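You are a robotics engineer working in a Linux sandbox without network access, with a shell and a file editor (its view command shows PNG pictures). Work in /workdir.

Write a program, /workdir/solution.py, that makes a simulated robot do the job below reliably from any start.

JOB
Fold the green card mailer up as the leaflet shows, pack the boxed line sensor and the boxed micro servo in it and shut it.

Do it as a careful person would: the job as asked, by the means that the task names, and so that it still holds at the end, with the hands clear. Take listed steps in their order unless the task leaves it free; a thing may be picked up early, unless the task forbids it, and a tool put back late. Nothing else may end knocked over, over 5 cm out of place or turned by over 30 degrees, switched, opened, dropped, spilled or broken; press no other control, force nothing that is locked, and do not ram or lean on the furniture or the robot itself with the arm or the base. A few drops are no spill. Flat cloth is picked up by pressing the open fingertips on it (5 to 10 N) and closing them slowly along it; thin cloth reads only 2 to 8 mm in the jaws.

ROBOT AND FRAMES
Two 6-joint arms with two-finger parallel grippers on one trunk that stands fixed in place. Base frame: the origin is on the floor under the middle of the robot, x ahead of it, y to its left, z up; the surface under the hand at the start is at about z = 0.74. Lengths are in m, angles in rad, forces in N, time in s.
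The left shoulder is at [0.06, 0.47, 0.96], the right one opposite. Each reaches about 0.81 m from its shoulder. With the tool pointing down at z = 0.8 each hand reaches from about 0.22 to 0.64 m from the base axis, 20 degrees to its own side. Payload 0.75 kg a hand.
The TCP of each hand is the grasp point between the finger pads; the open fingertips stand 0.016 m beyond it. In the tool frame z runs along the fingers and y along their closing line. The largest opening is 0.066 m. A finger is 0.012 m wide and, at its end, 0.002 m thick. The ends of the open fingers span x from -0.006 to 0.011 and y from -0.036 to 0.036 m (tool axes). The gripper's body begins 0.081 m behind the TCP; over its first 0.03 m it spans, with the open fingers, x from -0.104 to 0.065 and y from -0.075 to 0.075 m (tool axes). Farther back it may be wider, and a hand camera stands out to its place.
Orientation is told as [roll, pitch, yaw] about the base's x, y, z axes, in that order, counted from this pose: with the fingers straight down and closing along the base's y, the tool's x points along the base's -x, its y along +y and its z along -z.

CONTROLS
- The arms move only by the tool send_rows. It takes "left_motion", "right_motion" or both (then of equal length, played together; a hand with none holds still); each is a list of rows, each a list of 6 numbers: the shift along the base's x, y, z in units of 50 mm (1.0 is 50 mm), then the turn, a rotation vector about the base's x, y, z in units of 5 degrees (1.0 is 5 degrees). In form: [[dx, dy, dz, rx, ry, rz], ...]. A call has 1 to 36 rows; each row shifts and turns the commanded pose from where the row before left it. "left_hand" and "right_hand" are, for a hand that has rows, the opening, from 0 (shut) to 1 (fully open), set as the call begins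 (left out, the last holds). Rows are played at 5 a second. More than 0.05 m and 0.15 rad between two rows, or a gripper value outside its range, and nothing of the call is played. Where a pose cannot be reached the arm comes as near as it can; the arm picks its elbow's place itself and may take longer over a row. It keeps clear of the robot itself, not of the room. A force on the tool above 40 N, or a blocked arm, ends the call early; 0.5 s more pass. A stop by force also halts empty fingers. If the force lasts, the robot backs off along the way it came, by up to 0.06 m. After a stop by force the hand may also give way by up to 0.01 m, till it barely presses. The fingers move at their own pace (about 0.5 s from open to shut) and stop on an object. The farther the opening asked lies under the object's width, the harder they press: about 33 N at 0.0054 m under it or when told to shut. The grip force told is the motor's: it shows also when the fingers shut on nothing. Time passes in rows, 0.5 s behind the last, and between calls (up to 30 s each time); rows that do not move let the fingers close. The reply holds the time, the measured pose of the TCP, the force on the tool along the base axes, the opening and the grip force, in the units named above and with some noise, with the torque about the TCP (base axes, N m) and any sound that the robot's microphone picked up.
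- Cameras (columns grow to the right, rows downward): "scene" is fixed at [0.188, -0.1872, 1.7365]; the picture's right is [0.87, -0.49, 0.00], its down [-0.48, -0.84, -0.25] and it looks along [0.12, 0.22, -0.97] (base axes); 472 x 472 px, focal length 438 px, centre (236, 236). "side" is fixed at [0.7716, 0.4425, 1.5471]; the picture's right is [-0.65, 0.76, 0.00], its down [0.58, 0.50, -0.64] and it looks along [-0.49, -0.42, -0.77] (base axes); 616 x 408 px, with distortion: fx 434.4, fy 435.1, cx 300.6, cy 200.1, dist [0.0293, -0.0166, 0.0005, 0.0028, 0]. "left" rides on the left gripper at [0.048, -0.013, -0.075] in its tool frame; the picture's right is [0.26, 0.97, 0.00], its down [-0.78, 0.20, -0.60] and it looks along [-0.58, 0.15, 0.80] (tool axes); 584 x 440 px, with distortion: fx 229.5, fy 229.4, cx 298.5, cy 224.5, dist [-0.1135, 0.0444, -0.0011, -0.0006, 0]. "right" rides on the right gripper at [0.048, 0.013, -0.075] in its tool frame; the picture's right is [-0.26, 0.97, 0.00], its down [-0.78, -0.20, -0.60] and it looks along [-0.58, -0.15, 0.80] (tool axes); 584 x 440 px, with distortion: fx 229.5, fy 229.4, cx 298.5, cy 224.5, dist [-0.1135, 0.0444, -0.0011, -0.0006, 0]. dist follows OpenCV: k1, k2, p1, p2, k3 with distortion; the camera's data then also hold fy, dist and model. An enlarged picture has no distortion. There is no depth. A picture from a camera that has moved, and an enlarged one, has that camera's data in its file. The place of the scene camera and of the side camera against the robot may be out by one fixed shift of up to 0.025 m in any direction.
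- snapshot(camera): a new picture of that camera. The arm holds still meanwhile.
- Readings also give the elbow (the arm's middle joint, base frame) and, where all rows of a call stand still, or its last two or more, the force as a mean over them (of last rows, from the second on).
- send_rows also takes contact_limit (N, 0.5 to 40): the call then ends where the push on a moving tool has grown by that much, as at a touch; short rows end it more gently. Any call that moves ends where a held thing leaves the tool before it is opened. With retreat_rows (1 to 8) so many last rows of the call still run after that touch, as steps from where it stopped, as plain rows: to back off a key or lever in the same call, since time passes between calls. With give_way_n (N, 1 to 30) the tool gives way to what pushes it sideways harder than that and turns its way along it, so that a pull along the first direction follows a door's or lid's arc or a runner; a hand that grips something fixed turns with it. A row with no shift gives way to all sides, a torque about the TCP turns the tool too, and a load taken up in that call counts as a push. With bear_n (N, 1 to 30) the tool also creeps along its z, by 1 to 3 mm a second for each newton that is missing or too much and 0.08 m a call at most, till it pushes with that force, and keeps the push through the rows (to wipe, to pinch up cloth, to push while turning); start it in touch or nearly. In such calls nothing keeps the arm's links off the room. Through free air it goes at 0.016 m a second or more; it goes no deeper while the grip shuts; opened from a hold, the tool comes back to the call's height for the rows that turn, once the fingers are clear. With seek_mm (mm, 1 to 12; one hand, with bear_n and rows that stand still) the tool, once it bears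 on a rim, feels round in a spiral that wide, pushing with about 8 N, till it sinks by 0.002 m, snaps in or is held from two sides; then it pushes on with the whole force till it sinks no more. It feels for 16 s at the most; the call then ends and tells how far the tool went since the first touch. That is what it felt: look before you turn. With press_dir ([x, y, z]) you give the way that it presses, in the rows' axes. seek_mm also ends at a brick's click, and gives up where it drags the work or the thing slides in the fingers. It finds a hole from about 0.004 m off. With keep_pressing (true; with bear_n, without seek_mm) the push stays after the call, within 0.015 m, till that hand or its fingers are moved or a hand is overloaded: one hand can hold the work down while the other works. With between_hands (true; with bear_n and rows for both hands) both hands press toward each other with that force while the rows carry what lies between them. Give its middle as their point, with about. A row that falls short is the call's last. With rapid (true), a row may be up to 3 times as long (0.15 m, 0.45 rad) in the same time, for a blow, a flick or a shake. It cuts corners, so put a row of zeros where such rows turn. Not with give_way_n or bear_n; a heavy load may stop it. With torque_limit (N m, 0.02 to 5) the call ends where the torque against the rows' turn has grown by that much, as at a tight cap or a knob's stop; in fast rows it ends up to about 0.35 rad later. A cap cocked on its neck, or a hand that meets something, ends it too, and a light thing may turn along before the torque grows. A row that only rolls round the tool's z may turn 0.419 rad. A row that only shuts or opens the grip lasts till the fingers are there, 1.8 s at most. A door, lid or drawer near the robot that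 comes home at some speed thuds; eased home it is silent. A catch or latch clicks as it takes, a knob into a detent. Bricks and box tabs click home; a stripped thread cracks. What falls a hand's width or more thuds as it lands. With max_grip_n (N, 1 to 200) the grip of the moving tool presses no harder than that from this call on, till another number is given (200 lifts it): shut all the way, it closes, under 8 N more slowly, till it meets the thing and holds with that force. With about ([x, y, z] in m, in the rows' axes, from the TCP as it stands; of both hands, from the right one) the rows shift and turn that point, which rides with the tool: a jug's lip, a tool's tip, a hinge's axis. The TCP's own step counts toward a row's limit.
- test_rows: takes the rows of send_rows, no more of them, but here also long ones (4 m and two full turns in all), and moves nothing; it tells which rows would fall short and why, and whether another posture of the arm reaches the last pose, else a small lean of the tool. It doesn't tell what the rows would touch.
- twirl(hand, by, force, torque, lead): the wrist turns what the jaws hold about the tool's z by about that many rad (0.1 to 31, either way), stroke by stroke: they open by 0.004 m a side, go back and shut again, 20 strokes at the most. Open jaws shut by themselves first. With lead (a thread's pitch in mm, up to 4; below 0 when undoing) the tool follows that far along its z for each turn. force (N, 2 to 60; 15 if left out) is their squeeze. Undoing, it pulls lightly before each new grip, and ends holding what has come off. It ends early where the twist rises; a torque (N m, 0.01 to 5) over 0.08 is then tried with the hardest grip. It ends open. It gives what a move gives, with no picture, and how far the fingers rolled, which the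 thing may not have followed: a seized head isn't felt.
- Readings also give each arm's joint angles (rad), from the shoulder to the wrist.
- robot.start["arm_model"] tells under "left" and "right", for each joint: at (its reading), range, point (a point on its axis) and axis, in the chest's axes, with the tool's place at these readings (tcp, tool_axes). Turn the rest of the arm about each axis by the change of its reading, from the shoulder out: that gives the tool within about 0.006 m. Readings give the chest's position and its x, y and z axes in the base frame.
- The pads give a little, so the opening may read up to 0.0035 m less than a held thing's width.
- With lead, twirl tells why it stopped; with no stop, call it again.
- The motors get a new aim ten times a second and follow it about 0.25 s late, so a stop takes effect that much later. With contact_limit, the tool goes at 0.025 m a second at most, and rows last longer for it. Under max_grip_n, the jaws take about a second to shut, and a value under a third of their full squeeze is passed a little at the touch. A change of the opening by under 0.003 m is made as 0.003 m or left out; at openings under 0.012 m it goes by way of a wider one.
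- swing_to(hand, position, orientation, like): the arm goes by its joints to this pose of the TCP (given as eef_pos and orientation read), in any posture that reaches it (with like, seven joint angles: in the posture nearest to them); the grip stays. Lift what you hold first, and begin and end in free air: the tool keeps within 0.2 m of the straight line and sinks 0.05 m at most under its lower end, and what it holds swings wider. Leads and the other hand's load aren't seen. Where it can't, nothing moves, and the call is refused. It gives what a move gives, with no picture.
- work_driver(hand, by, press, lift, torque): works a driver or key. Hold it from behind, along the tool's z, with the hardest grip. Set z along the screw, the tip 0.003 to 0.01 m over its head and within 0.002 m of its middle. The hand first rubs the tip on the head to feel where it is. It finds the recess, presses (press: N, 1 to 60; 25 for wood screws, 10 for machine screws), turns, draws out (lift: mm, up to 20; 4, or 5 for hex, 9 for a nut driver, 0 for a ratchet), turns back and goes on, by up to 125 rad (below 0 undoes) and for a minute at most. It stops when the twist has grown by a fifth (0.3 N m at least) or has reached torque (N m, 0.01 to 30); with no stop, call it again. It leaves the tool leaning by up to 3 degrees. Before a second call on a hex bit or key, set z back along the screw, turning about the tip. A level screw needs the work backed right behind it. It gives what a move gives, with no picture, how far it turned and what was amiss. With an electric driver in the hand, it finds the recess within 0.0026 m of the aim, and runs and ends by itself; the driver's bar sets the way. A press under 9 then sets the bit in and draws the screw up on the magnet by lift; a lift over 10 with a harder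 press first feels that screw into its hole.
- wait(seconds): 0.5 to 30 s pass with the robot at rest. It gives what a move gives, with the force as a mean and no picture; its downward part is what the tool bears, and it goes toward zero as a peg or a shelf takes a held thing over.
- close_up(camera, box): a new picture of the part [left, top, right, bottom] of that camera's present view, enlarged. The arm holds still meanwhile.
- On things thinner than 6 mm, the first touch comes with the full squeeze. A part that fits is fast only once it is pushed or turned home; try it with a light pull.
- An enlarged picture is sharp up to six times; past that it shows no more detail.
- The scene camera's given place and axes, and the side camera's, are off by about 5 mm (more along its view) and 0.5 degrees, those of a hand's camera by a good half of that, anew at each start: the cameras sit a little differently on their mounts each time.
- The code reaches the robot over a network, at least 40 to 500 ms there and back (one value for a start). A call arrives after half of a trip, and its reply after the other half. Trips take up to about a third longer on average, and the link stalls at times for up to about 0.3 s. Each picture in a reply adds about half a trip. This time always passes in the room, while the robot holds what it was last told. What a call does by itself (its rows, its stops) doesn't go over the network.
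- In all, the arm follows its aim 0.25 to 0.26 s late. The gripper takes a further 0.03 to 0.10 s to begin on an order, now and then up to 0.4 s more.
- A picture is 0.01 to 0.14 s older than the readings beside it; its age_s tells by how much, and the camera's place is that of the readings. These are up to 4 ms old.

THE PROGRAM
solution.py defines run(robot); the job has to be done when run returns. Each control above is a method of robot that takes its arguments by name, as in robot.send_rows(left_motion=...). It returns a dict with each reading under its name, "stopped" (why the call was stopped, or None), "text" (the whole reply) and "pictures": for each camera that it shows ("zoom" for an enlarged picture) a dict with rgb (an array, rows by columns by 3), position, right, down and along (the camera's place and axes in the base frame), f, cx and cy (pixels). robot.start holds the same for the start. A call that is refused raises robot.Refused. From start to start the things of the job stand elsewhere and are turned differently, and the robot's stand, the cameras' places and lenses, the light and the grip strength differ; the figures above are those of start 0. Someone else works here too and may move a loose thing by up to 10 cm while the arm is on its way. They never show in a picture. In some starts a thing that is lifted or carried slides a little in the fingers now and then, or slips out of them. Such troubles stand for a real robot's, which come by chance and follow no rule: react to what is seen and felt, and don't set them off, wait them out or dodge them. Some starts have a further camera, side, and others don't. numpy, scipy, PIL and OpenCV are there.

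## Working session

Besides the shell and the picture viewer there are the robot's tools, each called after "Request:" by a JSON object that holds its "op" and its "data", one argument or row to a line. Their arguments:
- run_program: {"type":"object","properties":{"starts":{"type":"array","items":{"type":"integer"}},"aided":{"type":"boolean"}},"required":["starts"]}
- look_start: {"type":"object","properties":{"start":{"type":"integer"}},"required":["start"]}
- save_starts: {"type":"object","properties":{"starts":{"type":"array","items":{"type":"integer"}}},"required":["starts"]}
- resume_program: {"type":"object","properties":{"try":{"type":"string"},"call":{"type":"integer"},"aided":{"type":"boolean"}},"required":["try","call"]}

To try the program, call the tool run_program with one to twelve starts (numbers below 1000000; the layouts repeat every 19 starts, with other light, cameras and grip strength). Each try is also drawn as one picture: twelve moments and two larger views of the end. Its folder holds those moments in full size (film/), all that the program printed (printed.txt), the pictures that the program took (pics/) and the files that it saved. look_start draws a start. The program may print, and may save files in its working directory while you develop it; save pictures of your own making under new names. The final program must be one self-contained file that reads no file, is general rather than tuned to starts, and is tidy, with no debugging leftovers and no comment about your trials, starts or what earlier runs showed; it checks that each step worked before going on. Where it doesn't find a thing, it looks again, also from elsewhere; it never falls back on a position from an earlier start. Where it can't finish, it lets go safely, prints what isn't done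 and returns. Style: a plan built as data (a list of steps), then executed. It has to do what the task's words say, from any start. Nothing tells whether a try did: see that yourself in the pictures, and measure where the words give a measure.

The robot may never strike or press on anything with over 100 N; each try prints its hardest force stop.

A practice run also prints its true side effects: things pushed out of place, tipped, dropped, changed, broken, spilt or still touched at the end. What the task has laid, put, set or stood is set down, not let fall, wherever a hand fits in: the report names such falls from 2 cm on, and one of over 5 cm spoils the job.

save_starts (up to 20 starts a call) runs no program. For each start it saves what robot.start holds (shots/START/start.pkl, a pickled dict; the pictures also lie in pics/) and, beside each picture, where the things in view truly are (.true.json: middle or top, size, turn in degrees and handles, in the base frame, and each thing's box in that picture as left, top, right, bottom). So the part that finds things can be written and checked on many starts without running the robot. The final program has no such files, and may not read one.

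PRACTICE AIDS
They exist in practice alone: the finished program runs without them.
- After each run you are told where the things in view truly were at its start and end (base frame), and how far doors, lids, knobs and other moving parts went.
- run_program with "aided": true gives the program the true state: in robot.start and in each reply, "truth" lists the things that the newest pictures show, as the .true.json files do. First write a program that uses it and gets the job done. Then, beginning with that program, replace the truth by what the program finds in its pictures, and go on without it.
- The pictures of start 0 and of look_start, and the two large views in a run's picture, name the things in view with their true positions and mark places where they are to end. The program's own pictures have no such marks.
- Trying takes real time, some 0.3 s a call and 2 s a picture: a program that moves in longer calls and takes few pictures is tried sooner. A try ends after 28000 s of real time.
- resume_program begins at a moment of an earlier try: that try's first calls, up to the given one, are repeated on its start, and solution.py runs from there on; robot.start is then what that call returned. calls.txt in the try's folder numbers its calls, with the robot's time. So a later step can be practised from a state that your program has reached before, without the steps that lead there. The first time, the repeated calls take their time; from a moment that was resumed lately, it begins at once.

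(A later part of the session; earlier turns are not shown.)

Request:
{"op": "run_program", "data": {
  "starts": [38,39,40,41,42,43,44,45,46,47,48,49],
  "aided": true
}}

```text
start 38: the program ran to its end; ended at 862 s after 428 calls; force stops 0; side effects: none; picture: runs/055_start38/film.png
truly, at the start (base frame, m): green card mailer middle [0.332, -0.052, 0.741], turned -90.0 degrees; boxed line sensor middle [0.369, -0.335, 0.748], turned -106.0 degrees; green card mailer inside top [0.336, -0.052, 0.743], turned -90.0 degrees; boxed micro servo middle [0.408, 0.312, 0.748], turned -118.0 degrees; green card mailer right wall top middle [0.333, -0.208, 0.741], turned to 0.0 degrees (shut 90.0, open 0.0); green card mailer right outer wall middle [0.332, -0.175, 0.741], turned to -0.0 degrees (shut 90.0, open 0.0); green card mailer right inner wall middle [0.333, -0.24, 0.741], turned to 0.0 degrees (shut 90.0, open 0.0); green card mailer right back ear middle [0.415, -0.165, 0.741], turned to 0.0 degrees (shut 90.0, open 0.0); green card mailer left front ear middle [0.25, 0.062, 0.741], turned to -0.0 degrees (shut 90.0, open 0.0); green card mailer left outer wall middle [0.332, 0.071, 0.741], turned to -0.0 degrees (shut 90.0, open 0.0); green card mailer left wall top middle [0.332, 0.104, 0.741], turned to 0.0 degrees (shut 90.0, open 0.0); green card mailer left inner wall middle [0.332, 0.136, 0.741], turned to 0.0 degrees (shut 90.0, open 0.0); green card mailer right front ear middle [0.25, -0.166, 0.741], turned to -0.0 degrees (shut 90.0, open 0.0); green card mailer right lid wing middle [0.498, -0.155, 0.741], turned to 0.0 degrees (shut 90.0, open 0.0); green card mailer front wall middle [0.249, -0.052, 0.741], turned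 to 0.0 degrees (shut 90.0, open 0.0); green card mailer left back ear middle [0.414, 0.062, 0.741], turned to 0.0 degrees (shut 90.0, open 0.0)
truly, at the end (base frame, m): green card mailer middle [0.384, 0.007, 0.741], turned -89.0 degrees; boxed line sensor middle [0.388, -0.023, 0.751], turned 2.0 degrees; green card mailer inside top [0.388, 0.007, 0.743], turned -89.0 degrees; boxed micro servo middle [0.389, 0.047, 0.751], turned -177.0 degrees; green card mailer left wall top middle [0.383, 0.098, 0.801], turned to 81.7 degrees (shut 90.0, open 0.0); green card mailer right wall top middle [0.385, -0.083, 0.801], turned to 83.8 degrees (shut 90.0, open 0.0); green card mailer left front ear middle [0.352, 0.097, 0.77], turned to 89.5 degrees (shut 90.0, open 0.0); green card mailer left outer wall middle [0.383, 0.101, 0.771], turned to 89.6 degrees (shut 90.0, open 0.0); green card mailer right front ear middle [0.354, -0.083, 0.77], turned to 89.5 degrees (shut 90.0, open 0.0); green card mailer left inner wall middle [0.383, 0.094, 0.772], turned to 97.5 degrees (shut 90.0, open 0.0); green card mailer right outer wall middle [0.385, -0.086, 0.771], turned to 89.6 degrees (shut 90.0, open 0.0); green card mailer left lid wing middle [0.383, 0.089, 0.777], turned to 90.3 degrees (shut 90.0, open 0.0); green card mailer right inner wall middle [0.385, -0.079, 0.772], turned to 95.5 degrees (shut 90.0, open 0.0); green card mailer left back ear middle [0.412, 0.098, 0.769], turned to 89.5 degrees (shut 90.0, open 0.0); green card mailer right lid wing middle [0.386, -0.073, 0.777], turned to 94.2 degrees (shut 90.0, open 0.0); green card mailer right back ear middle [0.415, -0.082, 0.769], turned to 89.5 degrees (shut 90.0, open 0.0)
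truly, parts that move: green card mailer right wall top turns from 90 (shut) to 0 (open) degrees: 0 at the start, -1 to 99.2 on the way, 83.8 at the end; green card mailer right outer wall turns from 90 (shut) to 0 (open) degrees: -0 at the start, -0.3 to 91.2 on the way, 89.6 at the end; green card mailer right inner wall turns from 90 (shut) to 0 (open) degrees: 0 at the start, 0 to 109.3 on the way, 95.5 at the end; green card mailer right back ear turns from 90 (shut) to 0 (open) degrees: 0 at the start, -66.5 to 152.3 on the way, 89.5 at the end; green card mailer left front ear turns from 90 (shut) to 0 (open) degrees: -0 at the start, -52.9 to 155.5 on the way, 89.5 at the end; green card mailer left outer wall turns from 90 (shut) to 0 (open) degrees: -0 at the start, -0 to 90.9 on the way, 89.6 at the end; green card mailer left wall top turns from 90 (shut) to 0 (open) degrees: 0 at the start, -0.1 to 99.1 on the way, 81.7 at the end; green card mailer left inner wall turns from 90 (shut) to 0 (open) degrees: 0 at the start, 0 to 109.5 on the way, 97.5 at the end
The mailer is folded, packed and shut.
t 861.7 {'square the mailer up': 3}

start 39: the program ran to its end; ended at 871 s after 418 calls; force stops 0; side effects: none; picture: runs/055_start39/film.png
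truly, at the start (base frame, m): green card mailer middle [0.312, -0.067, 0.741], turned -59.0 degrees; boxed line sensor middle [0.358, -0.329, 0.748], turned -87.0 degrees; green card mailer inside top [0.316, -0.065, 0.743], turned -59.0 degrees; boxed micro servo middle [0.404, 0.285, 0.748], turned -67.0 degrees; green card mailer right inner wall middle [0.408, -0.229, 0.741], turned to 0.0 degrees (shut 90.0, open 0.0); green card mailer right wall top middle [0.391, -0.201, 0.741], turned to 0.0 degrees (shut 90.0, open 0.0); green card mailer right outer wall middle [0.375, -0.173, 0.741], turned to -0.0 degrees (shut 90.0, open 0.0); green card mailer right front ear middle [0.299, -0.206, 0.741], turned to -0.0 degrees (shut 90.0, open 0.0); green card mailer left wall top middle [0.233, 0.067, 0.741], turned to 0.0 degrees (shut 90.0, open 0.0); green card mailer left outer wall middle [0.249, 0.039, 0.741], turned to -0.0 degrees (shut 90.0, open 0.0); green card mailer left back ear middle [0.325, 0.073, 0.741], turned to 0.0 degrees (shut 90.0, open 0.0); green card mailer left inner wall middle [0.216, 0.095, 0.741], turned to 0.0 degrees (shut 90.0, open 0.0); green card mailer right back ear middle [0.441, -0.123, 0.741], turned to 0.0 degrees (shut 90.0, open 0.0); green card mailer left lid wing middle [0.402, 0.107, 0.741], turned to 0.0 degrees (shut 90.0, open 0.0); green card mailer left front ear middle [0.184, -0.011, 0.741], turned to -0.0 degrees (shut 90.0, open 0.0); green card mailer back wall middle [0.384, -0.024, 0.741], turned to -0.0 degrees (shut 90.0, open 0.0)
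truly, at the end (base frame, m): green card mailer middle [0.384, 0.0, 0.741], turned -90.0 degrees; boxed line sensor middle [0.389, -0.032, 0.751], turned 0.0 degrees; green card mailer inside top [0.388, 0.0, 0.743], turned -90.0 degrees; boxed micro servo middle [0.384, 0.038, 0.751], turned -179.0 degrees; green card mailer left wall top middle [0.383, 0.09, 0.801], turned to 81.4 degrees (shut 90.0, open 0.0); green card mailer right wall top middle [0.384, -0.09, 0.801], turned to 82.4 degrees (shut 90.0, open 0.0); green card mailer left front ear middle [0.351, 0.09, 0.771], turned to 89.5 degrees (shut 90.0, open 0.0); green card mailer left outer wall middle [0.383, 0.094, 0.771], turned to 89.6 degrees (shut 90.0, open 0.0); green card mailer right front ear middle [0.351, -0.09, 0.771], turned to 89.9 degrees (shut 90.0, open 0.0); green card mailer right outer wall middle [0.384, -0.093, 0.771], turned to 89.6 degrees (shut 90.0, open 0.0); green card mailer left inner wall middle [0.383, 0.087, 0.773], turned to 97.8 degrees (shut 90.0, open 0.0); green card mailer left lid wing middle [0.384, 0.081, 0.777], turned to 92.1 degrees (shut 90.0, open 0.0); green card mailer right inner wall middle [0.384, -0.086, 0.772], turned to 96.9 degrees (shut 90.0, open 0.0); green card mailer right lid wing middle [0.384, -0.08, 0.777], turned to 94.7 degrees (shut 90.0, open 0.0); green card mailer left back ear middle [0.413, 0.09, 0.769], turned to 89.5 degrees (shut 90.0, open 0.0); green card mailer right back ear middle [0.413, -0.09, 0.769], turned to 89.5 degrees (shut 90.0, open 0.0)
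truly, parts that move: green card mailer right inner wall turns from 90 (shut) to 0 (open) degrees: 0 at the start, 0 to 109.4 on the way, 96.9 at the end; green card mailer right wall top turns from 90 (shut) to 0 (open) degrees: 0 at the start, -1.1 to 97.6 on the way, 82.4 at the end; green card mailer right outer wall turns from 90 (shut) to 0 (open) degrees: -0 at the start, -0.2 to 91.6 on the way, 89.6 at the end; green card mailer right front ear turns from 90 (shut) to 0 (open) degrees: -0 at the start, -65.4 to 164.2 on the way, 89.9 at the end; green card mailer left wall top turns from 90 (shut) to 0 (open) degrees: 0 at the start, -0.1 to 96.4 on the way, 81.4 at the end; green card mailer left outer wall turns from 90 (shut) to 0 (open) degrees: -0 at the start, -0 to 91.4 on the way, 89.6 at the end; green card mailer left back ear turns from 90 (shut) to 0 (open) degrees: 0 at the start, -65.4 to 153.5 on the way, 89.5 at the end; green card mailer left inner wall turns from 90 (shut) to 0 (open) degrees: 0 at the start, 0 to 110 on the way, 97.8 at the end
The mailer is folded, packed and shut.
t 870.6 {'square the mailer up': 3}

start 40: the program ran to its end; ended at 1219 s after 627 calls; force stops 1, the hardest at 40 N; side effects: none; picture: runs/055_start40/film.png
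truly, at the start (base frame, m): green card mailer middle [0.302, 0.018, 0.741], turned -121.0 degrees; boxed line sensor middle [0.352, -0.291, 0.748], turned -59.0 degrees; green card mailer inside top [0.306, 0.016, 0.743], turned -121.0 degrees; boxed micro servo middle [0.338, 0.313, 0.748], turned -102.0 degrees; green card mailer right lid wing middle [0.392, -0.156, 0.741], turned to 0.0 degrees (shut 90.0, open 0.0); green card mailer right back ear middle [0.315, -0.122, 0.741], turned to 0.0 degrees (shut 90.0, open 0.0); green card mailer left front ear middle [0.29, 0.158, 0.741], turned to -0.0 degrees (shut 90.0, open 0.0); green card mailer left outer wall middle [0.365, 0.124, 0.741], turned to -0.0 degrees (shut 90.0, open 0.0); green card mailer left wall top middle [0.382, 0.152, 0.741], turned to 0.0 degrees (shut 90.0, open 0.0); green card mailer left inner wall middle [0.398, 0.18, 0.741], turned to 0.0 degrees (shut 90.0, open 0.0); green card mailer lid middle [0.445, -0.066, 0.741], turned to -0.0 degrees (shut 90.0, open 0.0); green card mailer back wall middle [0.374, -0.025, 0.741], turned to -0.0 degrees (shut 90.0, open 0.0); green card mailer tuck flap middle [0.512, -0.106, 0.741], turned to -0.0 degrees (shut 90.0, open 0.0); green card mailer front wall middle [0.231, 0.06, 0.741], turned to 0.0 degrees (shut 90.0, open 0.0); green card mailer left back ear middle [0.431, 0.074, 0.741], turned to 0.0 degrees (shut 90.0, open 0.0); green card mailer right outer wall middle [0.24, -0.088, 0.741], turned to -0.0 degrees (shut 90.0, open 0.0)
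truly, at the end (base frame, m): green card mailer middle [0.579, 0.001, 0.741], turned -95.0 degrees; boxed line sensor middle [0.577, -0.042, 0.751], turned -3.0 degrees; green card mailer inside top [0.583, 0.0, 0.743], turned -95.0 degrees; boxed micro servo middle [0.586, 0.046, 0.751], turned 173.0 degrees; green card mailer right front ear middle [0.538, -0.086, 0.772], turned to 89.6 degrees (shut 90.0, open 0.0); green card mailer left front ear middle [0.554, 0.093, 0.772], turned to 89.7 degrees (shut 90.0, open 0.0); teal club t-shirt middle [0.581, 0.502, 0.783], its own corners (two of the hem, then the upper outer ends) [[0.575, 0.627, 0.749], [0.597, 0.482, 0.742], [0.476, 0.599, 0.743], [0.644, 0.584, 0.741]], the middle of its top edge [0.553, 0.372, 0.751], 13% lying open; green card mailer right lid wing middle [0.568, -0.08, 0.81], turned to 92.7 degrees (shut 90.0, open 0.0); green card mailer right wall top middle [0.571, -0.089, 0.801], turned to 88.9 degrees (shut 90.0, open 0.0); green card mailer left lid wing middle [0.583, 0.082, 0.81], turned to 91.7 degrees (shut 90.0, open 0.0); green card mailer left wall top middle [0.587, 0.09, 0.801], turned to 81.5 degrees (shut 90.0, open 0.0); green card mailer tuck flap middle [0.535, 0.004, 0.88], turned to -41.6 degrees (shut 90.0, open 0.0); green card mailer right outer wall middle [0.571, -0.093, 0.771], turned to 89.5 degrees (shut 90.0, open 0.0); green card mailer right inner wall middle [0.572, -0.086, 0.772], turned to 90.4 degrees (shut 90.0, open 0.0); green card mailer left outer wall middle [0.588, 0.094, 0.771], turned to 89.6 degrees (shut 90.0, open 0.0); green card mailer left inner wall middle [0.587, 0.087, 0.773], turned to 97.8 degrees (shut 90.0, open 0.0)
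truly, parts that move: green card mailer right lid wing turns from 90 (shut) to 0 (open) degrees: 0 at the start, -0.5 to 159.5 on the way, 92.7 at the end; green card mailer right back ear turns from 90 (shut) to 0 (open) degrees: 0 at the start, -62.9 to 152.8 on the way, 89.5 at the end; green card mailer left front ear turns from 90 (shut) to 0 (open) degrees: -0 at the start, -62.2 to 151.8 on the way, 89.7 at the end; green card mailer left outer wall turns from 90 (shut) to 0 (open) degrees: -0 at the start, -0 to 90.6 on the way, 89.6 at the end; green card mailer left wall top turns from 90 (shut) to 0 (open) degrees: 0 at the start, -0.2 to 99 on the way, 81.5 at the end; green card mailer left inner wall turns from 90 (shut) to 0 (open) degrees: 0 at the start, 0 to 109.7 on the way, 97.8 at the end; green card mailer lid turns from 90 (shut) to 0 (open) degrees: -0 at the start, -4.5 to 92.4 on the way, 57.2 at the end; green card mailer back wall turns from 90 (shut) to 0 (open) degrees: -0 at the start, -0.1 to 157.6 on the way, 91.3 at the end
Setback while trying to crease the front and back walls: stopped in row 1 (right hand): the force on the tool passed its limit at 40 N (the readings are from after the stop); the commanded pose is now the measured one
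Stopping: the mailer cannot be made out in the pictures.
Not done: shut the lid; press the lid home
t 1219.0 {'square the mailer up': 13, 'raise a wing': 2, 'crease the front and back walls': 2, 'shut the lid': 3}

start 41: the program ran to its end; ended at 895 s after 415 calls; force stops 0; side effects: none; picture: runs/055_start41/film.png
truly, at the start (base frame, m): green card mailer middle [0.367, 0.047, 0.741], turned -109.0 degrees; boxed line sensor middle [0.418, -0.215, 0.748], turned -63.0 degrees; green card mailer inside top [0.371, 0.046, 0.743], turned -109.0 degrees; boxed micro servo middle [0.398, 0.407, 0.748], turned -97.0 degrees; green card mailer right outer wall middle [0.327, -0.069, 0.741], turned to -0.0 degrees (shut 90.0, open 0.0); green card mailer right wall top middle [0.316, -0.1, 0.741], turned to 0.0 degrees (shut 90.0, open 0.0); green card mailer right back ear middle [0.407, -0.087, 0.741], turned to 0.0 degrees (shut 90.0, open 0.0); green card mailer left inner wall middle [0.429, 0.225, 0.741], turned to 0.0 degrees (shut 90.0, open 0.0); green card mailer right inner wall middle [0.305, -0.13, 0.741], turned to 0.0 degrees (shut 90.0, open 0.0); green card mailer right front ear middle [0.252, -0.033, 0.741], turned to -0.0 degrees (shut 90.0, open 0.0); green card mailer left wall top middle [0.419, 0.195, 0.741], turned to 0.0 degrees (shut 90.0, open 0.0); green card mailer back wall middle [0.446, 0.02, 0.741], turned to -0.0 degrees (shut 90.0, open 0.0); green card mailer left outer wall middle [0.408, 0.164, 0.741], turned to -0.0 degrees (shut 90.0, open 0.0); green card mailer left front ear middle [0.327, 0.182, 0.741], turned to -0.0 degrees (shut 90.0, open 0.0); green card mailer front wall middle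 [0.289, 0.075, 0.741], turned to 0.0 degrees (shut 90.0, open 0.0); green card mailer right lid wing middle [0.49, -0.105, 0.741], turned to 0.0 degrees (shut 90.0, open 0.0)
truly, at the end (base frame, m): green card mailer middle [0.386, 0.01, 0.741], turned -89.0 degrees; boxed line sensor middle [0.389, -0.024, 0.751], turned 0.0 degrees; green card mailer inside top [0.39, 0.01, 0.743], turned -89.0 degrees; boxed micro servo middle [0.391, 0.046, 0.751], turned -179.0 degrees; green card mailer left wall top middle [0.385, 0.1, 0.801], turned to 81.3 degrees (shut 90.0, open 0.0); green card mailer right wall top middle [0.388, -0.08, 0.801], turned to 81.6 degrees (shut 90.0, open 0.0); green card mailer left front ear middle [0.353, 0.099, 0.771], turned to 89.5 degrees (shut 90.0, open 0.0); green card mailer left outer wall middle [0.385, 0.103, 0.771], turned to 89.6 degrees (shut 90.0, open 0.0); green card mailer left inner wall middle [0.385, 0.096, 0.773], turned to 98.0 degrees (shut 90.0, open 0.0); green card mailer left lid wing middle [0.386, 0.09, 0.777], turned to 95.4 degrees (shut 90.0, open 0.0); green card mailer right front ear middle [0.356, -0.081, 0.771], turned to 89.6 degrees (shut 90.0, open 0.0); green card mailer right outer wall middle [0.388, -0.084, 0.771], turned to 89.6 degrees (shut 90.0, open 0.0); green card mailer left back ear middle [0.414, 0.1, 0.769], turned to 89.5 degrees (shut 90.0, open 0.0); green card mailer right inner wall middle [0.388, -0.077, 0.773], turned to 97.6 degrees (shut 90.0, open 0.0); green card mailer right lid wing middle [0.388, -0.071, 0.777], turned to 94.0 degrees (shut 90.0, open 0.0); green card mailer right back ear middle [0.417, -0.08, 0.769], turned to 89.5 degrees (shut 90.0, open 0.0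)
truly, parts that move: green card mailer right outer wall turns from 90 (shut) to 0 (open) degrees: -0 at the start, -2.7 to 90.5 on the way, 89.6 at the end; green card mailer right wall top turns from 90 (shut) to 0 (open) degrees: 0 at the start, -0.9 to 99 on the way, 81.6 at the end; green card mailer right back ear turns from 90 (shut) to 0 (open) degrees: 0 at the start, -67.9 to 152.9 on the way, 89.5 at the end; green card mailer left inner wall turns from 90 (shut) to 0 (open) degrees: 0 at the start, 0 to 109 on the way, 98 at the end; green card mailer right inner wall turns from 90 (shut) to 0 (open) degrees: 0 at the start, 0 to 109.3 on the way, 97.6 at the end; green card mailer right front ear turns from 90 (shut) to 0 (open) degrees: -0 at the start, -54.4 to 153.4 on the way, 89.6 at the end; green card mailer left wall top turns from 90 (shut) to 0 (open) degrees: 0 at the start, -0.2 to 98.9 on the way, 81.3 at the end; green card mailer back wall turns from 90 (shut) to 0 (open) degrees: -0 at the start, -0 to 159.1 on the way, 91.3 at the end
The mailer is folded, packed and shut.
t 893.9 {'square the mailer up': 3}

start 42: the program ran to its end; ended at 823 s after 417 calls; force stops 0; side effects: none; picture: runs/055_start42/film.png
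truly, at the start (base frame, m): green card mailer middle [0.306, 0.0, 0.741], turned -108.0 degrees; boxed line sensor middle [0.343, -0.345, 0.748], turned -80.0 degrees; green card mailer inside top [0.31, -0.001, 0.743], turned -108.0 degrees; boxed micro servo middle [0.392, 0.308, 0.748], turned -100.0 degrees; green card mailer right back ear middle [0.348, -0.134, 0.741], turned to 0.0 degrees (shut 90.0, open 0.0); green card mailer left outer wall middle [0.345, 0.117, 0.741], turned to -0.0 degrees (shut 90.0, open 0.0); green card mailer left wall top middle [0.355, 0.148, 0.741], turned to 0.0 degrees (shut 90.0, open 0.0); green card mailer right outer wall middle [0.267, -0.117, 0.741], turned to -0.0 degrees (shut 90.0, open 0.0); green card mailer right wall top middle [0.257, -0.148, 0.741], turned to 0.0 degrees (shut 90.0, open 0.0); green card mailer left front ear middle [0.264, 0.134, 0.741], turned to -0.0 degrees (shut 90.0, open 0.0); green card mailer left inner wall middle [0.365, 0.179, 0.741], turned to 0.0 degrees (shut 90.0, open 0.0); green card mailer right inner wall middle [0.247, -0.178, 0.741], turned to 0.0 degrees (shut 90.0, open 0.0); green card mailer left back ear middle [0.42, 0.082, 0.741], turned to 0.0 degrees (shut 90.0, open 0.0); green card mailer right lid wing middle [0.431, -0.151, 0.741], turned to 0.0 degrees (shut 90.0, open 0.0); green card mailer back wall middle [0.385, -0.026, 0.741], turned to -0.0 degrees (shut 90.0, open 0.0); green card mailer front wall middle [0.227, 0.026, 0.741], turned to 0.0 degrees (shut 90.0, open 0.0)
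truly, at the end (base frame, m): green card mailer middle [0.38, 0.001, 0.741], turned -89.0 degrees; green card mailer inside top [0.384, 0.001, 0.743], turned -89.0 degrees; boxed micro servo middle [0.383, 0.04, 0.751], turned -178.0 degrees; green card mailer left wall top middle [0.378, 0.091, 0.801], turned to 81.6 degrees (shut 90.0, open 0.0); green card mailer right wall top middle [0.383, -0.089, 0.801], turned to 86.6 degrees (shut 90.0, open 0.0); green card mailer left front ear middle [0.346, 0.09, 0.771], turned to 89.4 degrees (shut 90.0, open 0.0); green card mailer left outer wall middle [0.378, 0.095, 0.771], turned to 89.6 degrees (shut 90.0, open 0.0); green card mailer right front ear middle [0.35, -0.09, 0.771], turned to 89.4 degrees (shut 90.0, open 0.0); green card mailer right outer wall middle [0.383, -0.092, 0.771], turned to 89.5 degrees (shut 90.0, open 0.0); green card mailer left inner wall middle [0.378, 0.087, 0.773], turned to 97.6 degrees (shut 90.0, open 0.0); green card mailer left lid wing middle [0.379, 0.082, 0.777], turned to 93.1 degrees (shut 90.0, open 0.0); green card mailer right inner wall middle [0.383, -0.085, 0.772], turned to 92.6 degrees (shut 90.0, open 0.0); green card mailer right lid wing middle [0.383, -0.08, 0.777], turned to 93.6 degrees (shut 90.0, open 0.0); green card mailer left back ear middle [0.408, 0.092, 0.769], turned to 89.5 degrees (shut 90.0, open 0.0); green card mailer right back ear middle [0.412, -0.088, 0.769], turned to 89.5 degrees (shut 90.0, open 0.0); green card mailer lid middle [0.381, 0.001, 0.798], turned to 91.2 degrees (shut 90.0, open 0.0)
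truly, parts that move: green card mailer right back ear turns from 90 (shut) to 0 (open) degrees: 0 at the start, -62.5 to 154.8 on the way, 89.5 at the end; green card mailer left outer wall turns from 90 (shut) to 0 (open) degrees: -0 at the start, -0 to 90.5 on the way, 89.6 at the end; green card mailer left wall top turns from 90 (shut) to 0 (open) degrees: 0 at the start, -0.1 to 98.9 on the way, 81.6 at the end; green card mailer right outer wall turns from 90 (shut) to 0 (open) degrees: -0 at the start, -1.4 to 90.6 on the way, 89.5 at the end; green card mailer right wall top turns from 90 (shut) to 0 (open) degrees: 0 at the start, -1.1 to 99 on the way, 86.6 at the end; green card mailer left front ear turns from 90 (shut) to 0 (open) degrees: -0 at the start, -46.7 to 151.9 on the way, 89.4 at the end; green card mailer left inner wall turns from 90 (shut) to 0 (open) degrees: 0 at the start, 0 to 110.2 on the way, 97.6 at the end; green card mailer right inner wall turns from 90 (shut) to 0 (open) degrees: 0 at the start, 0 to 110.5 on the way, 92.6 at the end
The mailer is folded, packed and shut.
t 822.5 {'square the mailer up': 3}

start 43: the program ran to its end; ended at 853 s after 405 calls; force stops 0; side effects: none; picture: runs/055_start43/film.png
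truly, at the start (base frame, m): green card mailer middle [0.344, 0.042, 0.741], turned -119.0 degrees; boxed line sensor middle [0.4, -0.221, 0.748], turned -89.0 degrees; green card mailer inside top [0.348, 0.04, 0.743], turned -119.0 degrees; boxed micro servo middle [0.437, 0.369, 0.748], turned -115.0 degrees; green card mailer left front ear middle [0.329, 0.181, 0.741], turned to -0.0 degrees (shut 90.0, open 0.0); green card mailer right outer wall middle [0.284, -0.065, 0.741], turned to -0.0 degrees (shut 90.0, open 0.0); green card mailer right wall top middle [0.268, -0.094, 0.741], turned to 0.0 degrees (shut 90.0, open 0.0); green card mailer left wall top middle [0.421, 0.178, 0.741], turned to 0.0 degrees (shut 90.0, open 0.0); green card mailer left outer wall middle [0.405, 0.149, 0.741], turned to -0.0 degrees (shut 90.0, open 0.0); green card mailer right inner wall middle [0.252, -0.122, 0.741], turned to 0.0 degrees (shut 90.0, open 0.0); green card mailer left inner wall middle [0.437, 0.206, 0.741], turned to 0.0 degrees (shut 90.0, open 0.0); green card mailer right front ear middle [0.217, -0.017, 0.741], turned to -0.0 degrees (shut 90.0, open 0.0); green card mailer right back ear middle [0.36, -0.097, 0.741], turned to 0.0 degrees (shut 90.0, open 0.0); green card mailer front wall middle [0.272, 0.083, 0.741], turned to 0.0 degrees (shut 90.0, open 0.0); green card mailer left back ear middle [0.472, 0.1, 0.741], turned to 0.0 degrees (shut 90.0, open 0.0); green card mailer back wall middle [0.417, 0.001, 0.741], turned to -0.0 degrees (shut 90.0, open 0.0)
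truly, at the end (base frame, m): green card mailer middle [0.396, 0.008, 0.741], turned -92.0 degrees; boxed line sensor middle [0.398, -0.026, 0.751], turned -2.0 degrees; green card mailer inside top [0.4, 0.008, 0.743], turned -92.0 degrees; boxed micro servo middle [0.402, 0.046, 0.751], turned 178.0 degrees; green card mailer left wall top middle [0.398, 0.098, 0.801], turned to 80.9 degrees (shut 90.0, open 0.0); green card mailer right wall top middle [0.393, -0.082, 0.801], turned to 82.0 degrees (shut 90.0, open 0.0); green card mailer left front ear middle [0.366, 0.099, 0.771], turned to 89.4 degrees (shut 90.0, open 0.0); green card mailer left outer wall middle [0.399, 0.102, 0.771], turned to 89.6 degrees (shut 90.0, open 0.0); green card mailer left inner wall middle [0.398, 0.095, 0.773], turned to 98.3 degrees (shut 90.0, open 0.0); green card mailer left lid wing middle [0.399, 0.089, 0.777], turned to 93.9 degrees (shut 90.0, open 0.0); green card mailer right front ear middle [0.36, -0.081, 0.771], turned to 89.7 degrees (shut 90.0, open 0.0); green card mailer right outer wall middle [0.393, -0.085, 0.771], turned to 89.6 degrees (shut 90.0, open 0.0); green card mailer left back ear middle [0.428, 0.097, 0.769], turned to 89.5 degrees (shut 90.0, open 0.0); green card mailer right inner wall middle [0.393, -0.078, 0.772], turned to 97.2 degrees (shut 90.0, open 0.0); green card mailer right lid wing middle [0.394, -0.073, 0.777], turned to 91.2 degrees (shut 90.0, open 0.0); green card mailer right back ear middle [0.422, -0.083, 0.769], turned to 89.5 degrees (shut 90.0, open 0.0)
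truly, parts that move: green card mailer left front ear turns from 90 (shut) to 0 (open) degrees: -0 at the start, -35.4 to 150.3 on the way, 89.4 at the end; green card mailer right outer wall turns from 90 (shut) to 0 (open) degrees: -0 at the start, -0.8 to 90.4 on the way, 89.6 at the end; green card mailer right wall top turns from 90 (shut) to 0 (open) degrees: 0 at the start, -1.1 to 98.6 on the way, 82 at the end; green card mailer left wall top turns from 90 (shut) to 0 (open) degrees: 0 at the start, -0.2 to 96.6 on the way, 80.9 at the end; green card mailer left outer wall turns from 90 (shut) to 0 (open) degrees: -0 at the start, -0 to 90.7 on the way, 89.6 at the end; green card mailer right inner wall turns from 90 (shut) to 0 (open) degrees: 0 at the start, 0 to 108.8 on the way, 97.2 at the end; green card mailer left inner wall turns from 90 (shut) to 0 (open) degrees: 0 at the start, 0 to 109.6 on the way, 98.3 at the end; green card mailer right front ear turns from 90 (shut) to 0 (open) degrees: -0 at the start, -35.4 to 153.8 on the way, 89.7 at the end
The mailer is folded, packed and shut.
t 852.2 {'square the mailer up': 2}

start 44: the program ran to its end; ended at 959 s after 521 calls; force stops 0; side effects: none; picture: runs/055_start44/film.png
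truly, at the start (base frame, m): green card mailer middle [0.309, 0.076, 0.741], turned -75.0 degrees; boxed line sensor middle [0.372, -0.298, 0.748], turned -118.0 degrees; green card mailer inside top [0.313, 0.077, 0.743], turned -75.0 degrees; boxed micro servo middle [0.341, 0.377, 0.748], turned -55.0 degrees; green card mailer left back ear middle [0.36, 0.207, 0.741], turned to 0.0 degrees (shut 90.0, open 0.0); green card mailer right inner wall middle [0.356, -0.106, 0.741], turned to 0.0 degrees (shut 90.0, open 0.0); green card mailer right wall top middle [0.348, -0.074, 0.741], turned to 0.0 degrees (shut 90.0, open 0.0); green card mailer right outer wall middle [0.34, -0.043, 0.741], turned to -0.0 degrees (shut 90.0, open 0.0); green card mailer left inner wall middle [0.262, 0.259, 0.741], turned to 0.0 degrees (shut 90.0, open 0.0); green card mailer left wall top middle [0.27, 0.227, 0.741], turned to 0.0 degrees (shut 90.0, open 0.0); green card mailer left lid wing middle [0.444, 0.218, 0.741], turned to 0.0 degrees (shut 90.0, open 0.0); green card mailer left outer wall middle [0.278, 0.196, 0.741], turned to -0.0 degrees (shut 90.0, open 0.0); green card mailer right front ear middle [0.258, -0.054, 0.741], turned to -0.0 degrees (shut 90.0, open 0.0); green card mailer right back ear middle [0.417, -0.013, 0.741], turned to 0.0 degrees (shut 90.0, open 0.0); green card mailer back wall middle [0.39, 0.097, 0.741], turned to -0.0 degrees (shut 90.0, open 0.0); green card mailer left front ear middle [0.201, 0.166, 0.741], turned to -0.0 degrees (shut 90.0, open 0.0)
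truly, at the end (base frame, m): green card mailer middle [0.563, -0.023, 0.741], turned -94.0 degrees; boxed line sensor middle [0.55, -0.063, 0.751], turned -4.0 degrees; green card mailer inside top [0.567, -0.023, 0.743], turned -94.0 degrees; boxed micro servo middle [0.56, 0.017, 0.751], turned 178.0 degrees; green card mailer right front ear middle [0.524, -0.11, 0.772], turned to 89.4 degrees (shut 90.0, open 0.0); green card mailer right lid wing middle [0.554, -0.103, 0.812], turned to 93.6 degrees (shut 90.0, open 0.0); green card mailer right wall top middle [0.557, -0.113, 0.801], turned to 81.7 degrees (shut 90.0, open 0.0); green card mailer tuck flap middle [0.514, -0.019, 0.88], turned to -21.3 degrees (shut 90.0, open 0.0); green card mailer right outer wall middle [0.556, -0.116, 0.771], turned to 89.6 degrees (shut 90.0, open 0.0); green card mailer right inner wall middle [0.557, -0.109, 0.773], turned to 97.6 degrees (shut 90.0, open 0.0); green card mailer left front ear middle [0.537, 0.069, 0.772], turned to 89.4 degrees (shut 90.0, open 0.0); green card mailer left lid wing middle [0.566, 0.057, 0.812], turned to 95.1 degrees (shut 90.0, open 0.0); green card mailer left wall top middle [0.57, 0.067, 0.8], turned to 91.4 degrees (shut 90.0, open 0.0); green card mailer right back ear middle [0.586, -0.115, 0.769], turned to 89.5 degrees (shut 90.0, open 0.0); green card mailer left outer wall middle [0.57, 0.07, 0.771], turned to 89.5 degrees (shut 90.0, open 0.0); green card mailer left inner wall middle [0.569, 0.063, 0.771], turned to 87.9 degrees (shut 90.0, open 0.0)
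truly, parts that move: green card mailer left back ear turns from 90 (shut) to 0 (open) degrees: 0 at the start, -64.3 to 156.5 on the way, 89.5 at the end; green card mailer right inner wall turns from 90 (shut) to 0 (open) degrees: 0 at the start, 0 to 109.5 on the way, 97.6 at the end; green card mailer right wall top turns from 90 (shut) to 0 (open) degrees: 0 at the start, -1 to 98.3 on the way, 81.7 at the end; green card mailer right outer wall turns from 90 (shut) to 0 (open) degrees: -0 at the start, -0.3 to 90.5 on the way, 89.6 at the end; green card mailer left inner wall turns from 90 (shut) to 0 (open) degrees: 0 at the start, 0 to 109.4 on the way, 87.9 at the end; green card mailer left wall top turns from 90 (shut) to 0 (open) degrees: 0 at the start, -0.2 to 99.1 on the way, 91.4 at the end; green card mailer left lid wing turns from 90 (shut) to 0 (open) degrees: 0 at the start, -22.1 to 163.3 on the way, 95.1 at the end; green card mailer left outer wall turns from 90 (shut) to 0 (open) degrees: -0 at the start, -0 to 90.7 on the way, 89.5 at the end
Setback while trying to set the boxed line sensor aside: the boxed line sensor is not between the fingers
Setback while trying to shut the lid: the mailer has been moved
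Setback while trying to shut the lid: the mailer has been moved
Setback while trying to shut the lid: the mailer has been moved
Setback while trying to shut the lid: the mailer has been moved
Setback while trying to shut the lid: the mailer has been moved
Setback while trying to shut the lid: the mailer has been moved
Stopping: the mailer cannot be made out in the pictures.
Not done: shut the lid; press the lid home
t 959.4 {'set the boxed line sensor aside': 2, 'square the mailer up': 10, 'shut the lid': 2}

start 45: the program ran to its end; ended at 1045 s after 507 calls; force stops 0; side effects: none; picture: runs/055_start45/film.png
truly, at the start (base frame, m): green card mailer middle [0.355, 0.01, 0.741], turned -90.0 degrees; boxed line sensor middle [0.456, -0.285, 0.748], turned -122.0 degrees; green card mailer inside top [0.359, 0.01, 0.743], turned -90.0 degrees; boxed micro servo middle [0.414, 0.328, 0.748], turned -103.0 degrees; green card mailer left outer wall middle [0.355, 0.133, 0.741], turned to -0.0 degrees (shut 90.0, open 0.0); green card mailer left wall top middle [0.355, 0.166, 0.741], turned to 0.0 degrees (shut 90.0, open 0.0); green card mailer left front ear middle [0.273, 0.124, 0.741], turned to -0.0 degrees (shut 90.0, open 0.0); green card mailer left inner wall middle [0.355, 0.199, 0.741], turned to 0.0 degrees (shut 90.0, open 0.0); green card mailer right outer wall middle [0.355, -0.113, 0.741], turned to -0.0 degrees (shut 90.0, open 0.0); green card mailer right wall top middle [0.355, -0.145, 0.741], turned to 0.0 degrees (shut 90.0, open 0.0); green card mailer right front ear middle [0.273, -0.103, 0.741], turned to -0.0 degrees (shut 90.0, open 0.0); green card mailer right inner wall middle [0.355, -0.178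, 0.741], turned to 0.0 degrees (shut 90.0, open 0.0); green card mailer left back ear middle [0.437, 0.124, 0.741], turned to 0.0 degrees (shut 90.0, open 0.0); green card mailer right back ear middle [0.438, -0.103, 0.741], turned to 0.0 degrees (shut 90.0, open 0.0); green card mailer front wall middle [0.272, 0.01, 0.741], turned to 0.0 degrees (shut 90.0, open 0.0); green card mailer back wall middle [0.439, 0.01, 0.741], turned to -0.0 degrees (shut 90.0, open 0.0)
truly, at the end (base frame, m): green card mailer middle [0.642, -0.006, 0.741], turned -93.0 degrees; boxed line sensor middle [0.644, -0.045, 0.751], turned 0.0 degrees; green card mailer inside top [0.646, -0.006, 0.743], turned -93.0 degrees; boxed micro servo middle [0.656, 0.043, 0.751], turned 174.0 degrees; green card mailer right front ear middle [0.604, -0.094, 0.771], turned to 89.6 degrees (shut 90.0, open 0.0); green card mailer right lid wing middle [0.636, -0.087, 0.818], turned to 93.1 degrees (shut 90.0, open 0.0); green card mailer left front ear middle [0.615, 0.086, 0.771], turned to 89.4 degrees (shut 90.0, open 0.0); green card mailer right wall top middle [0.637, -0.096, 0.801], turned to 82.4 degrees (shut 90.0, open 0.0); green card mailer left lid wing middle [0.646, 0.076, 0.818], turned to 89.3 degrees (shut 90.0, open 0.0); green card mailer left wall top middle [0.648, 0.084, 0.801], turned to 81.5 degrees (shut 90.0, open 0.0); green card mailer right outer wall middle [0.637, -0.099, 0.771], turned to 89.6 degrees (shut 90.0, open 0.0); green card mailer tuck flap middle [0.608, -0.004, 0.893], turned to -33.6 degrees (shut 90.0, open 0.0); teal club t-shirt middle [0.631, 0.552, 0.783], its own corners (two of the hem, then the upper outer ends) [[0.625, 0.677, 0.749],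 [0.647, 0.532, 0.742], [0.526, 0.649, 0.743], [0.694, 0.634, 0.741]], the middle of its top edge [0.603, 0.422, 0.751], 13% lying open; green card mailer right inner wall middle [0.637, -0.092, 0.772], turned to 96.8 degrees (shut 90.0, open 0.0); green card mailer left outer wall middle [0.648, 0.087, 0.771], turned to 89.6 degrees (shut 90.0, open 0.0); green card mailer left inner wall middle [0.648, 0.08, 0.773], turned to 97.7 degrees (shut 90.0, open 0.0)
truly, parts that move: green card mailer left outer wall turns from 90 (shut) to 0 (open) degrees: -0 at the start, -0 to 90.7 on the way, 89.6 at the end; green card mailer left wall top turns from 90 (shut) to 0 (open) degrees: 0 at the start, -0.2 to 98.3 on the way, 81.5 at the end; green card mailer left front ear turns from 90 (shut) to 0 (open) degrees: -0 at the start, -48.5 to 150.8 on the way, 89.4 at the end; green card mailer left inner wall turns from 90 (shut) to 0 (open) degrees: 0 at the start, 0 to 109.5 on the way, 97.7 at the end; green card mailer right outer wall turns from 90 (shut) to 0 (open) degrees: -0 at the start, -1.3 to 90.9 on the way, 89.6 at the end; green card mailer right wall top turns from 90 (shut) to 0 (open) degrees: 0 at the start, -1 to 98.7 on the way, 82.4 at the end; green card mailer right front ear turns from 90 (shut) to 0 (open) degrees: -0 at the start, -48.5 to 154.4 on the way, 89.6 at the end; green card mailer right inner wall turns from 90 (shut) to 0 (open) degrees: 0 at the start, 0 to 109.1 on the way, 96.8 at the end
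Setback while trying to pack the boxed micro servo: the boxed micro servo is not between the fingers
Stopping: the mailer cannot be made out in the pictures.
Not done: shut the lid; press the lid home
t 1045.3 {'square the mailer up': 7, 'pack the boxed micro servo': 2}

start 46: the program ran to its end; ended at 915 s after 436 calls; force stops 0; side effects: none; picture: runs/055_start46/film.png
truly, at the start (base frame, m): green card mailer middle [0.338, 0.054, 0.741], turned -65.0 degrees; boxed line sensor middle [0.378, -0.289, 0.748], turned -98.0 degrees; green card mailer inside top [0.341, 0.056, 0.743], turned -65.0 degrees; boxed micro servo middle [0.392, 0.313, 0.748], turned -119.0 degrees; green card mailer right front ear middle [0.312, -0.084, 0.741], turned to -0.0 degrees (shut 90.0, open 0.0); green card mailer left outer wall middle [0.285, 0.165, 0.741], turned to -0.0 degrees (shut 90.0, open 0.0); green card mailer right wall top middle [0.404, -0.087, 0.741], turned to 0.0 degrees (shut 90.0, open 0.0); green card mailer right outer wall middle [0.39, -0.057, 0.741], turned to -0.0 degrees (shut 90.0, open 0.0); green card mailer right inner wall middle [0.418, -0.116, 0.741], turned to 0.0 degrees (shut 90.0, open 0.0); green card mailer left back ear middle [0.363, 0.192, 0.741], turned to 0.0 degrees (shut 90.0, open 0.0); green card mailer left wall top middle [0.271, 0.195, 0.741], turned to 0.0 degrees (shut 90.0, open 0.0); green card mailer left inner wall middle [0.257, 0.224, 0.741], turned to 0.0 degrees (shut 90.0, open 0.0); green card mailer left front ear middle [0.215, 0.122, 0.741], turned to -0.0 degrees (shut 90.0, open 0.0); green card mailer back wall middle [0.413, 0.09, 0.741], turned to -0.0 degrees (shut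 90.0, open 0.0); green card mailer front wall middle [0.262, 0.018, 0.741], turned to 0.0 degrees (shut 90.0, open 0.0); green card mailer left lid wing middle [0.443, 0.219, 0.741], turned to 0.0 degrees (shut 90.0, open 0.0)
truly, at the end (base frame, m): green card mailer middle [0.385, 0.0, 0.741], turned -92.0 degrees; boxed line sensor middle [0.386, -0.035, 0.751], turned 0.0 degrees; green card mailer inside top [0.389, 0.0, 0.743], turned -92.0 degrees; boxed micro servo middle [0.388, 0.039, 0.751], turned 178.0 degrees; green card mailer right wall top middle [0.382, -0.09, 0.801], turned to 81.5 degrees (shut 90.0, open 0.0); green card mailer left wall top middle [0.388, 0.09, 0.801], turned to 85.3 degrees (shut 90.0, open 0.0); green card mailer right outer wall middle [0.382, -0.093, 0.771], turned to 89.6 degrees (shut 90.0, open 0.0); green card mailer right front ear middle [0.35, -0.089, 0.771], turned to 89.5 degrees (shut 90.0, open 0.0); green card mailer left front ear middle [0.356, 0.091, 0.771], turned to 89.6 degrees (shut 90.0, open 0.0); green card mailer right inner wall middle [0.382, -0.086, 0.773], turned to 97.7 degrees (shut 90.0, open 0.0); green card mailer left outer wall middle [0.388, 0.094, 0.771], turned to 89.5 degrees (shut 90.0, open 0.0); green card mailer right lid wing middle [0.383, -0.08, 0.777], turned to 95.1 degrees (shut 90.0, open 0.0); green card mailer right back ear middle [0.412, -0.091, 0.769], turned to 89.5 degrees (shut 90.0, open 0.0); green card mailer left inner wall middle [0.388, 0.087, 0.772], turned to 93.9 degrees (shut 90.0, open 0.0); green card mailer left lid wing middle [0.388, 0.08, 0.777], turned to 95.4 degrees (shut 90.0, open 0.0); green card mailer left back ear middle [0.418, 0.089,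 0.769], turned to 89.5 degrees (shut 90.0, open 0.0)
truly, parts that move: green card mailer right front ear turns from 90 (shut) to 0 (open) degrees: -0 at the start, -58 to 153.2 on the way, 89.5 at the end; green card mailer left outer wall turns from 90 (shut) to 0 (open) degrees: -0 at the start, -0 to 90.5 on the way, 89.5 at the end; green card mailer right wall top turns from 90 (shut) to 0 (open) degrees: 0 at the start, -1.1 to 98.9 on the way, 81.5 at the end; green card mailer right outer wall turns from 90 (shut) to 0 (open) degrees: -0 at the start, -0.5 to 90.5 on the way, 89.6 at the end; green card mailer right inner wall turns from 90 (shut) to 0 (open) degrees: 0 at the start, 0 to 109.5 on the way, 97.7 at the end; green card mailer left back ear turns from 90 (shut) to 0 (open) degrees: 0 at the start, -63.4 to 153.3 on the way, 89.5 at the end; green card mailer left wall top turns from 90 (shut) to 0 (open) degrees: 0 at the start, -0.2 to 98.8 on the way, 85.3 at the end; green card mailer left inner wall turns from 90 (shut) to 0 (open) degrees: 0 at the start, 0 to 108.6 on the way, 93.9 at the end
The mailer is folded, packed and shut.
t 914.5 {'square the mailer up': 3}

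start 47: the program ran to its end; ended at 890 s after 427 calls; force stops 0; side effects: none; picture: runs/055_start47/film.png
truly, at the start (base frame, m): green card mailer middle [0.362, -0.004, 0.741], turned -83.0 degrees; boxed line sensor middle [0.401, -0.296, 0.748], turned -80.0 degrees; green card mailer inside top [0.366, -0.003, 0.743], turned -83.0 degrees; boxed micro servo middle [0.393, 0.356, 0.748], turned -55.0 degrees; green card mailer right front ear middle [0.295, -0.127, 0.741], turned to -0.0 degrees (shut 90.0, open 0.0); green card mailer right outer wall middle [0.377, -0.126, 0.741], turned to -0.0 degrees (shut 90.0, open 0.0); green card mailer right wall top middle [0.381, -0.158, 0.741], turned to 0.0 degrees (shut 90.0, open 0.0); green card mailer right inner wall middle [0.385, -0.19, 0.741], turned to 0.0 degrees (shut 90.0, open 0.0); green card mailer front wall middle [0.279, -0.014, 0.741], turned to 0.0 degrees (shut 90.0, open 0.0); green card mailer right back ear middle [0.458, -0.106, 0.741], turned to 0.0 degrees (shut 90.0, open 0.0); green card mailer back wall middle [0.445, 0.007, 0.741], turned to -0.0 degrees (shut 90.0, open 0.0); green card mailer right lid wing middle [0.54, -0.086, 0.741], turned to 0.0 degrees (shut 90.0, open 0.0); green card mailer left inner wall middle [0.339, 0.183, 0.741], turned to 0.0 degrees (shut 90.0, open 0.0); green card mailer left wall top middle [0.343, 0.151, 0.741], turned to 0.0 degrees (shut 90.0, open 0.0); green card mailer left outer wall middle [0.347, 0.118, 0.741], turned to -0.0 degrees (shut 90.0, open 0.0); green card mailer left front ear middle [0.266, 0.099, 0.741], turned to -0.0 degrees (shut 90.0, open 0.0)
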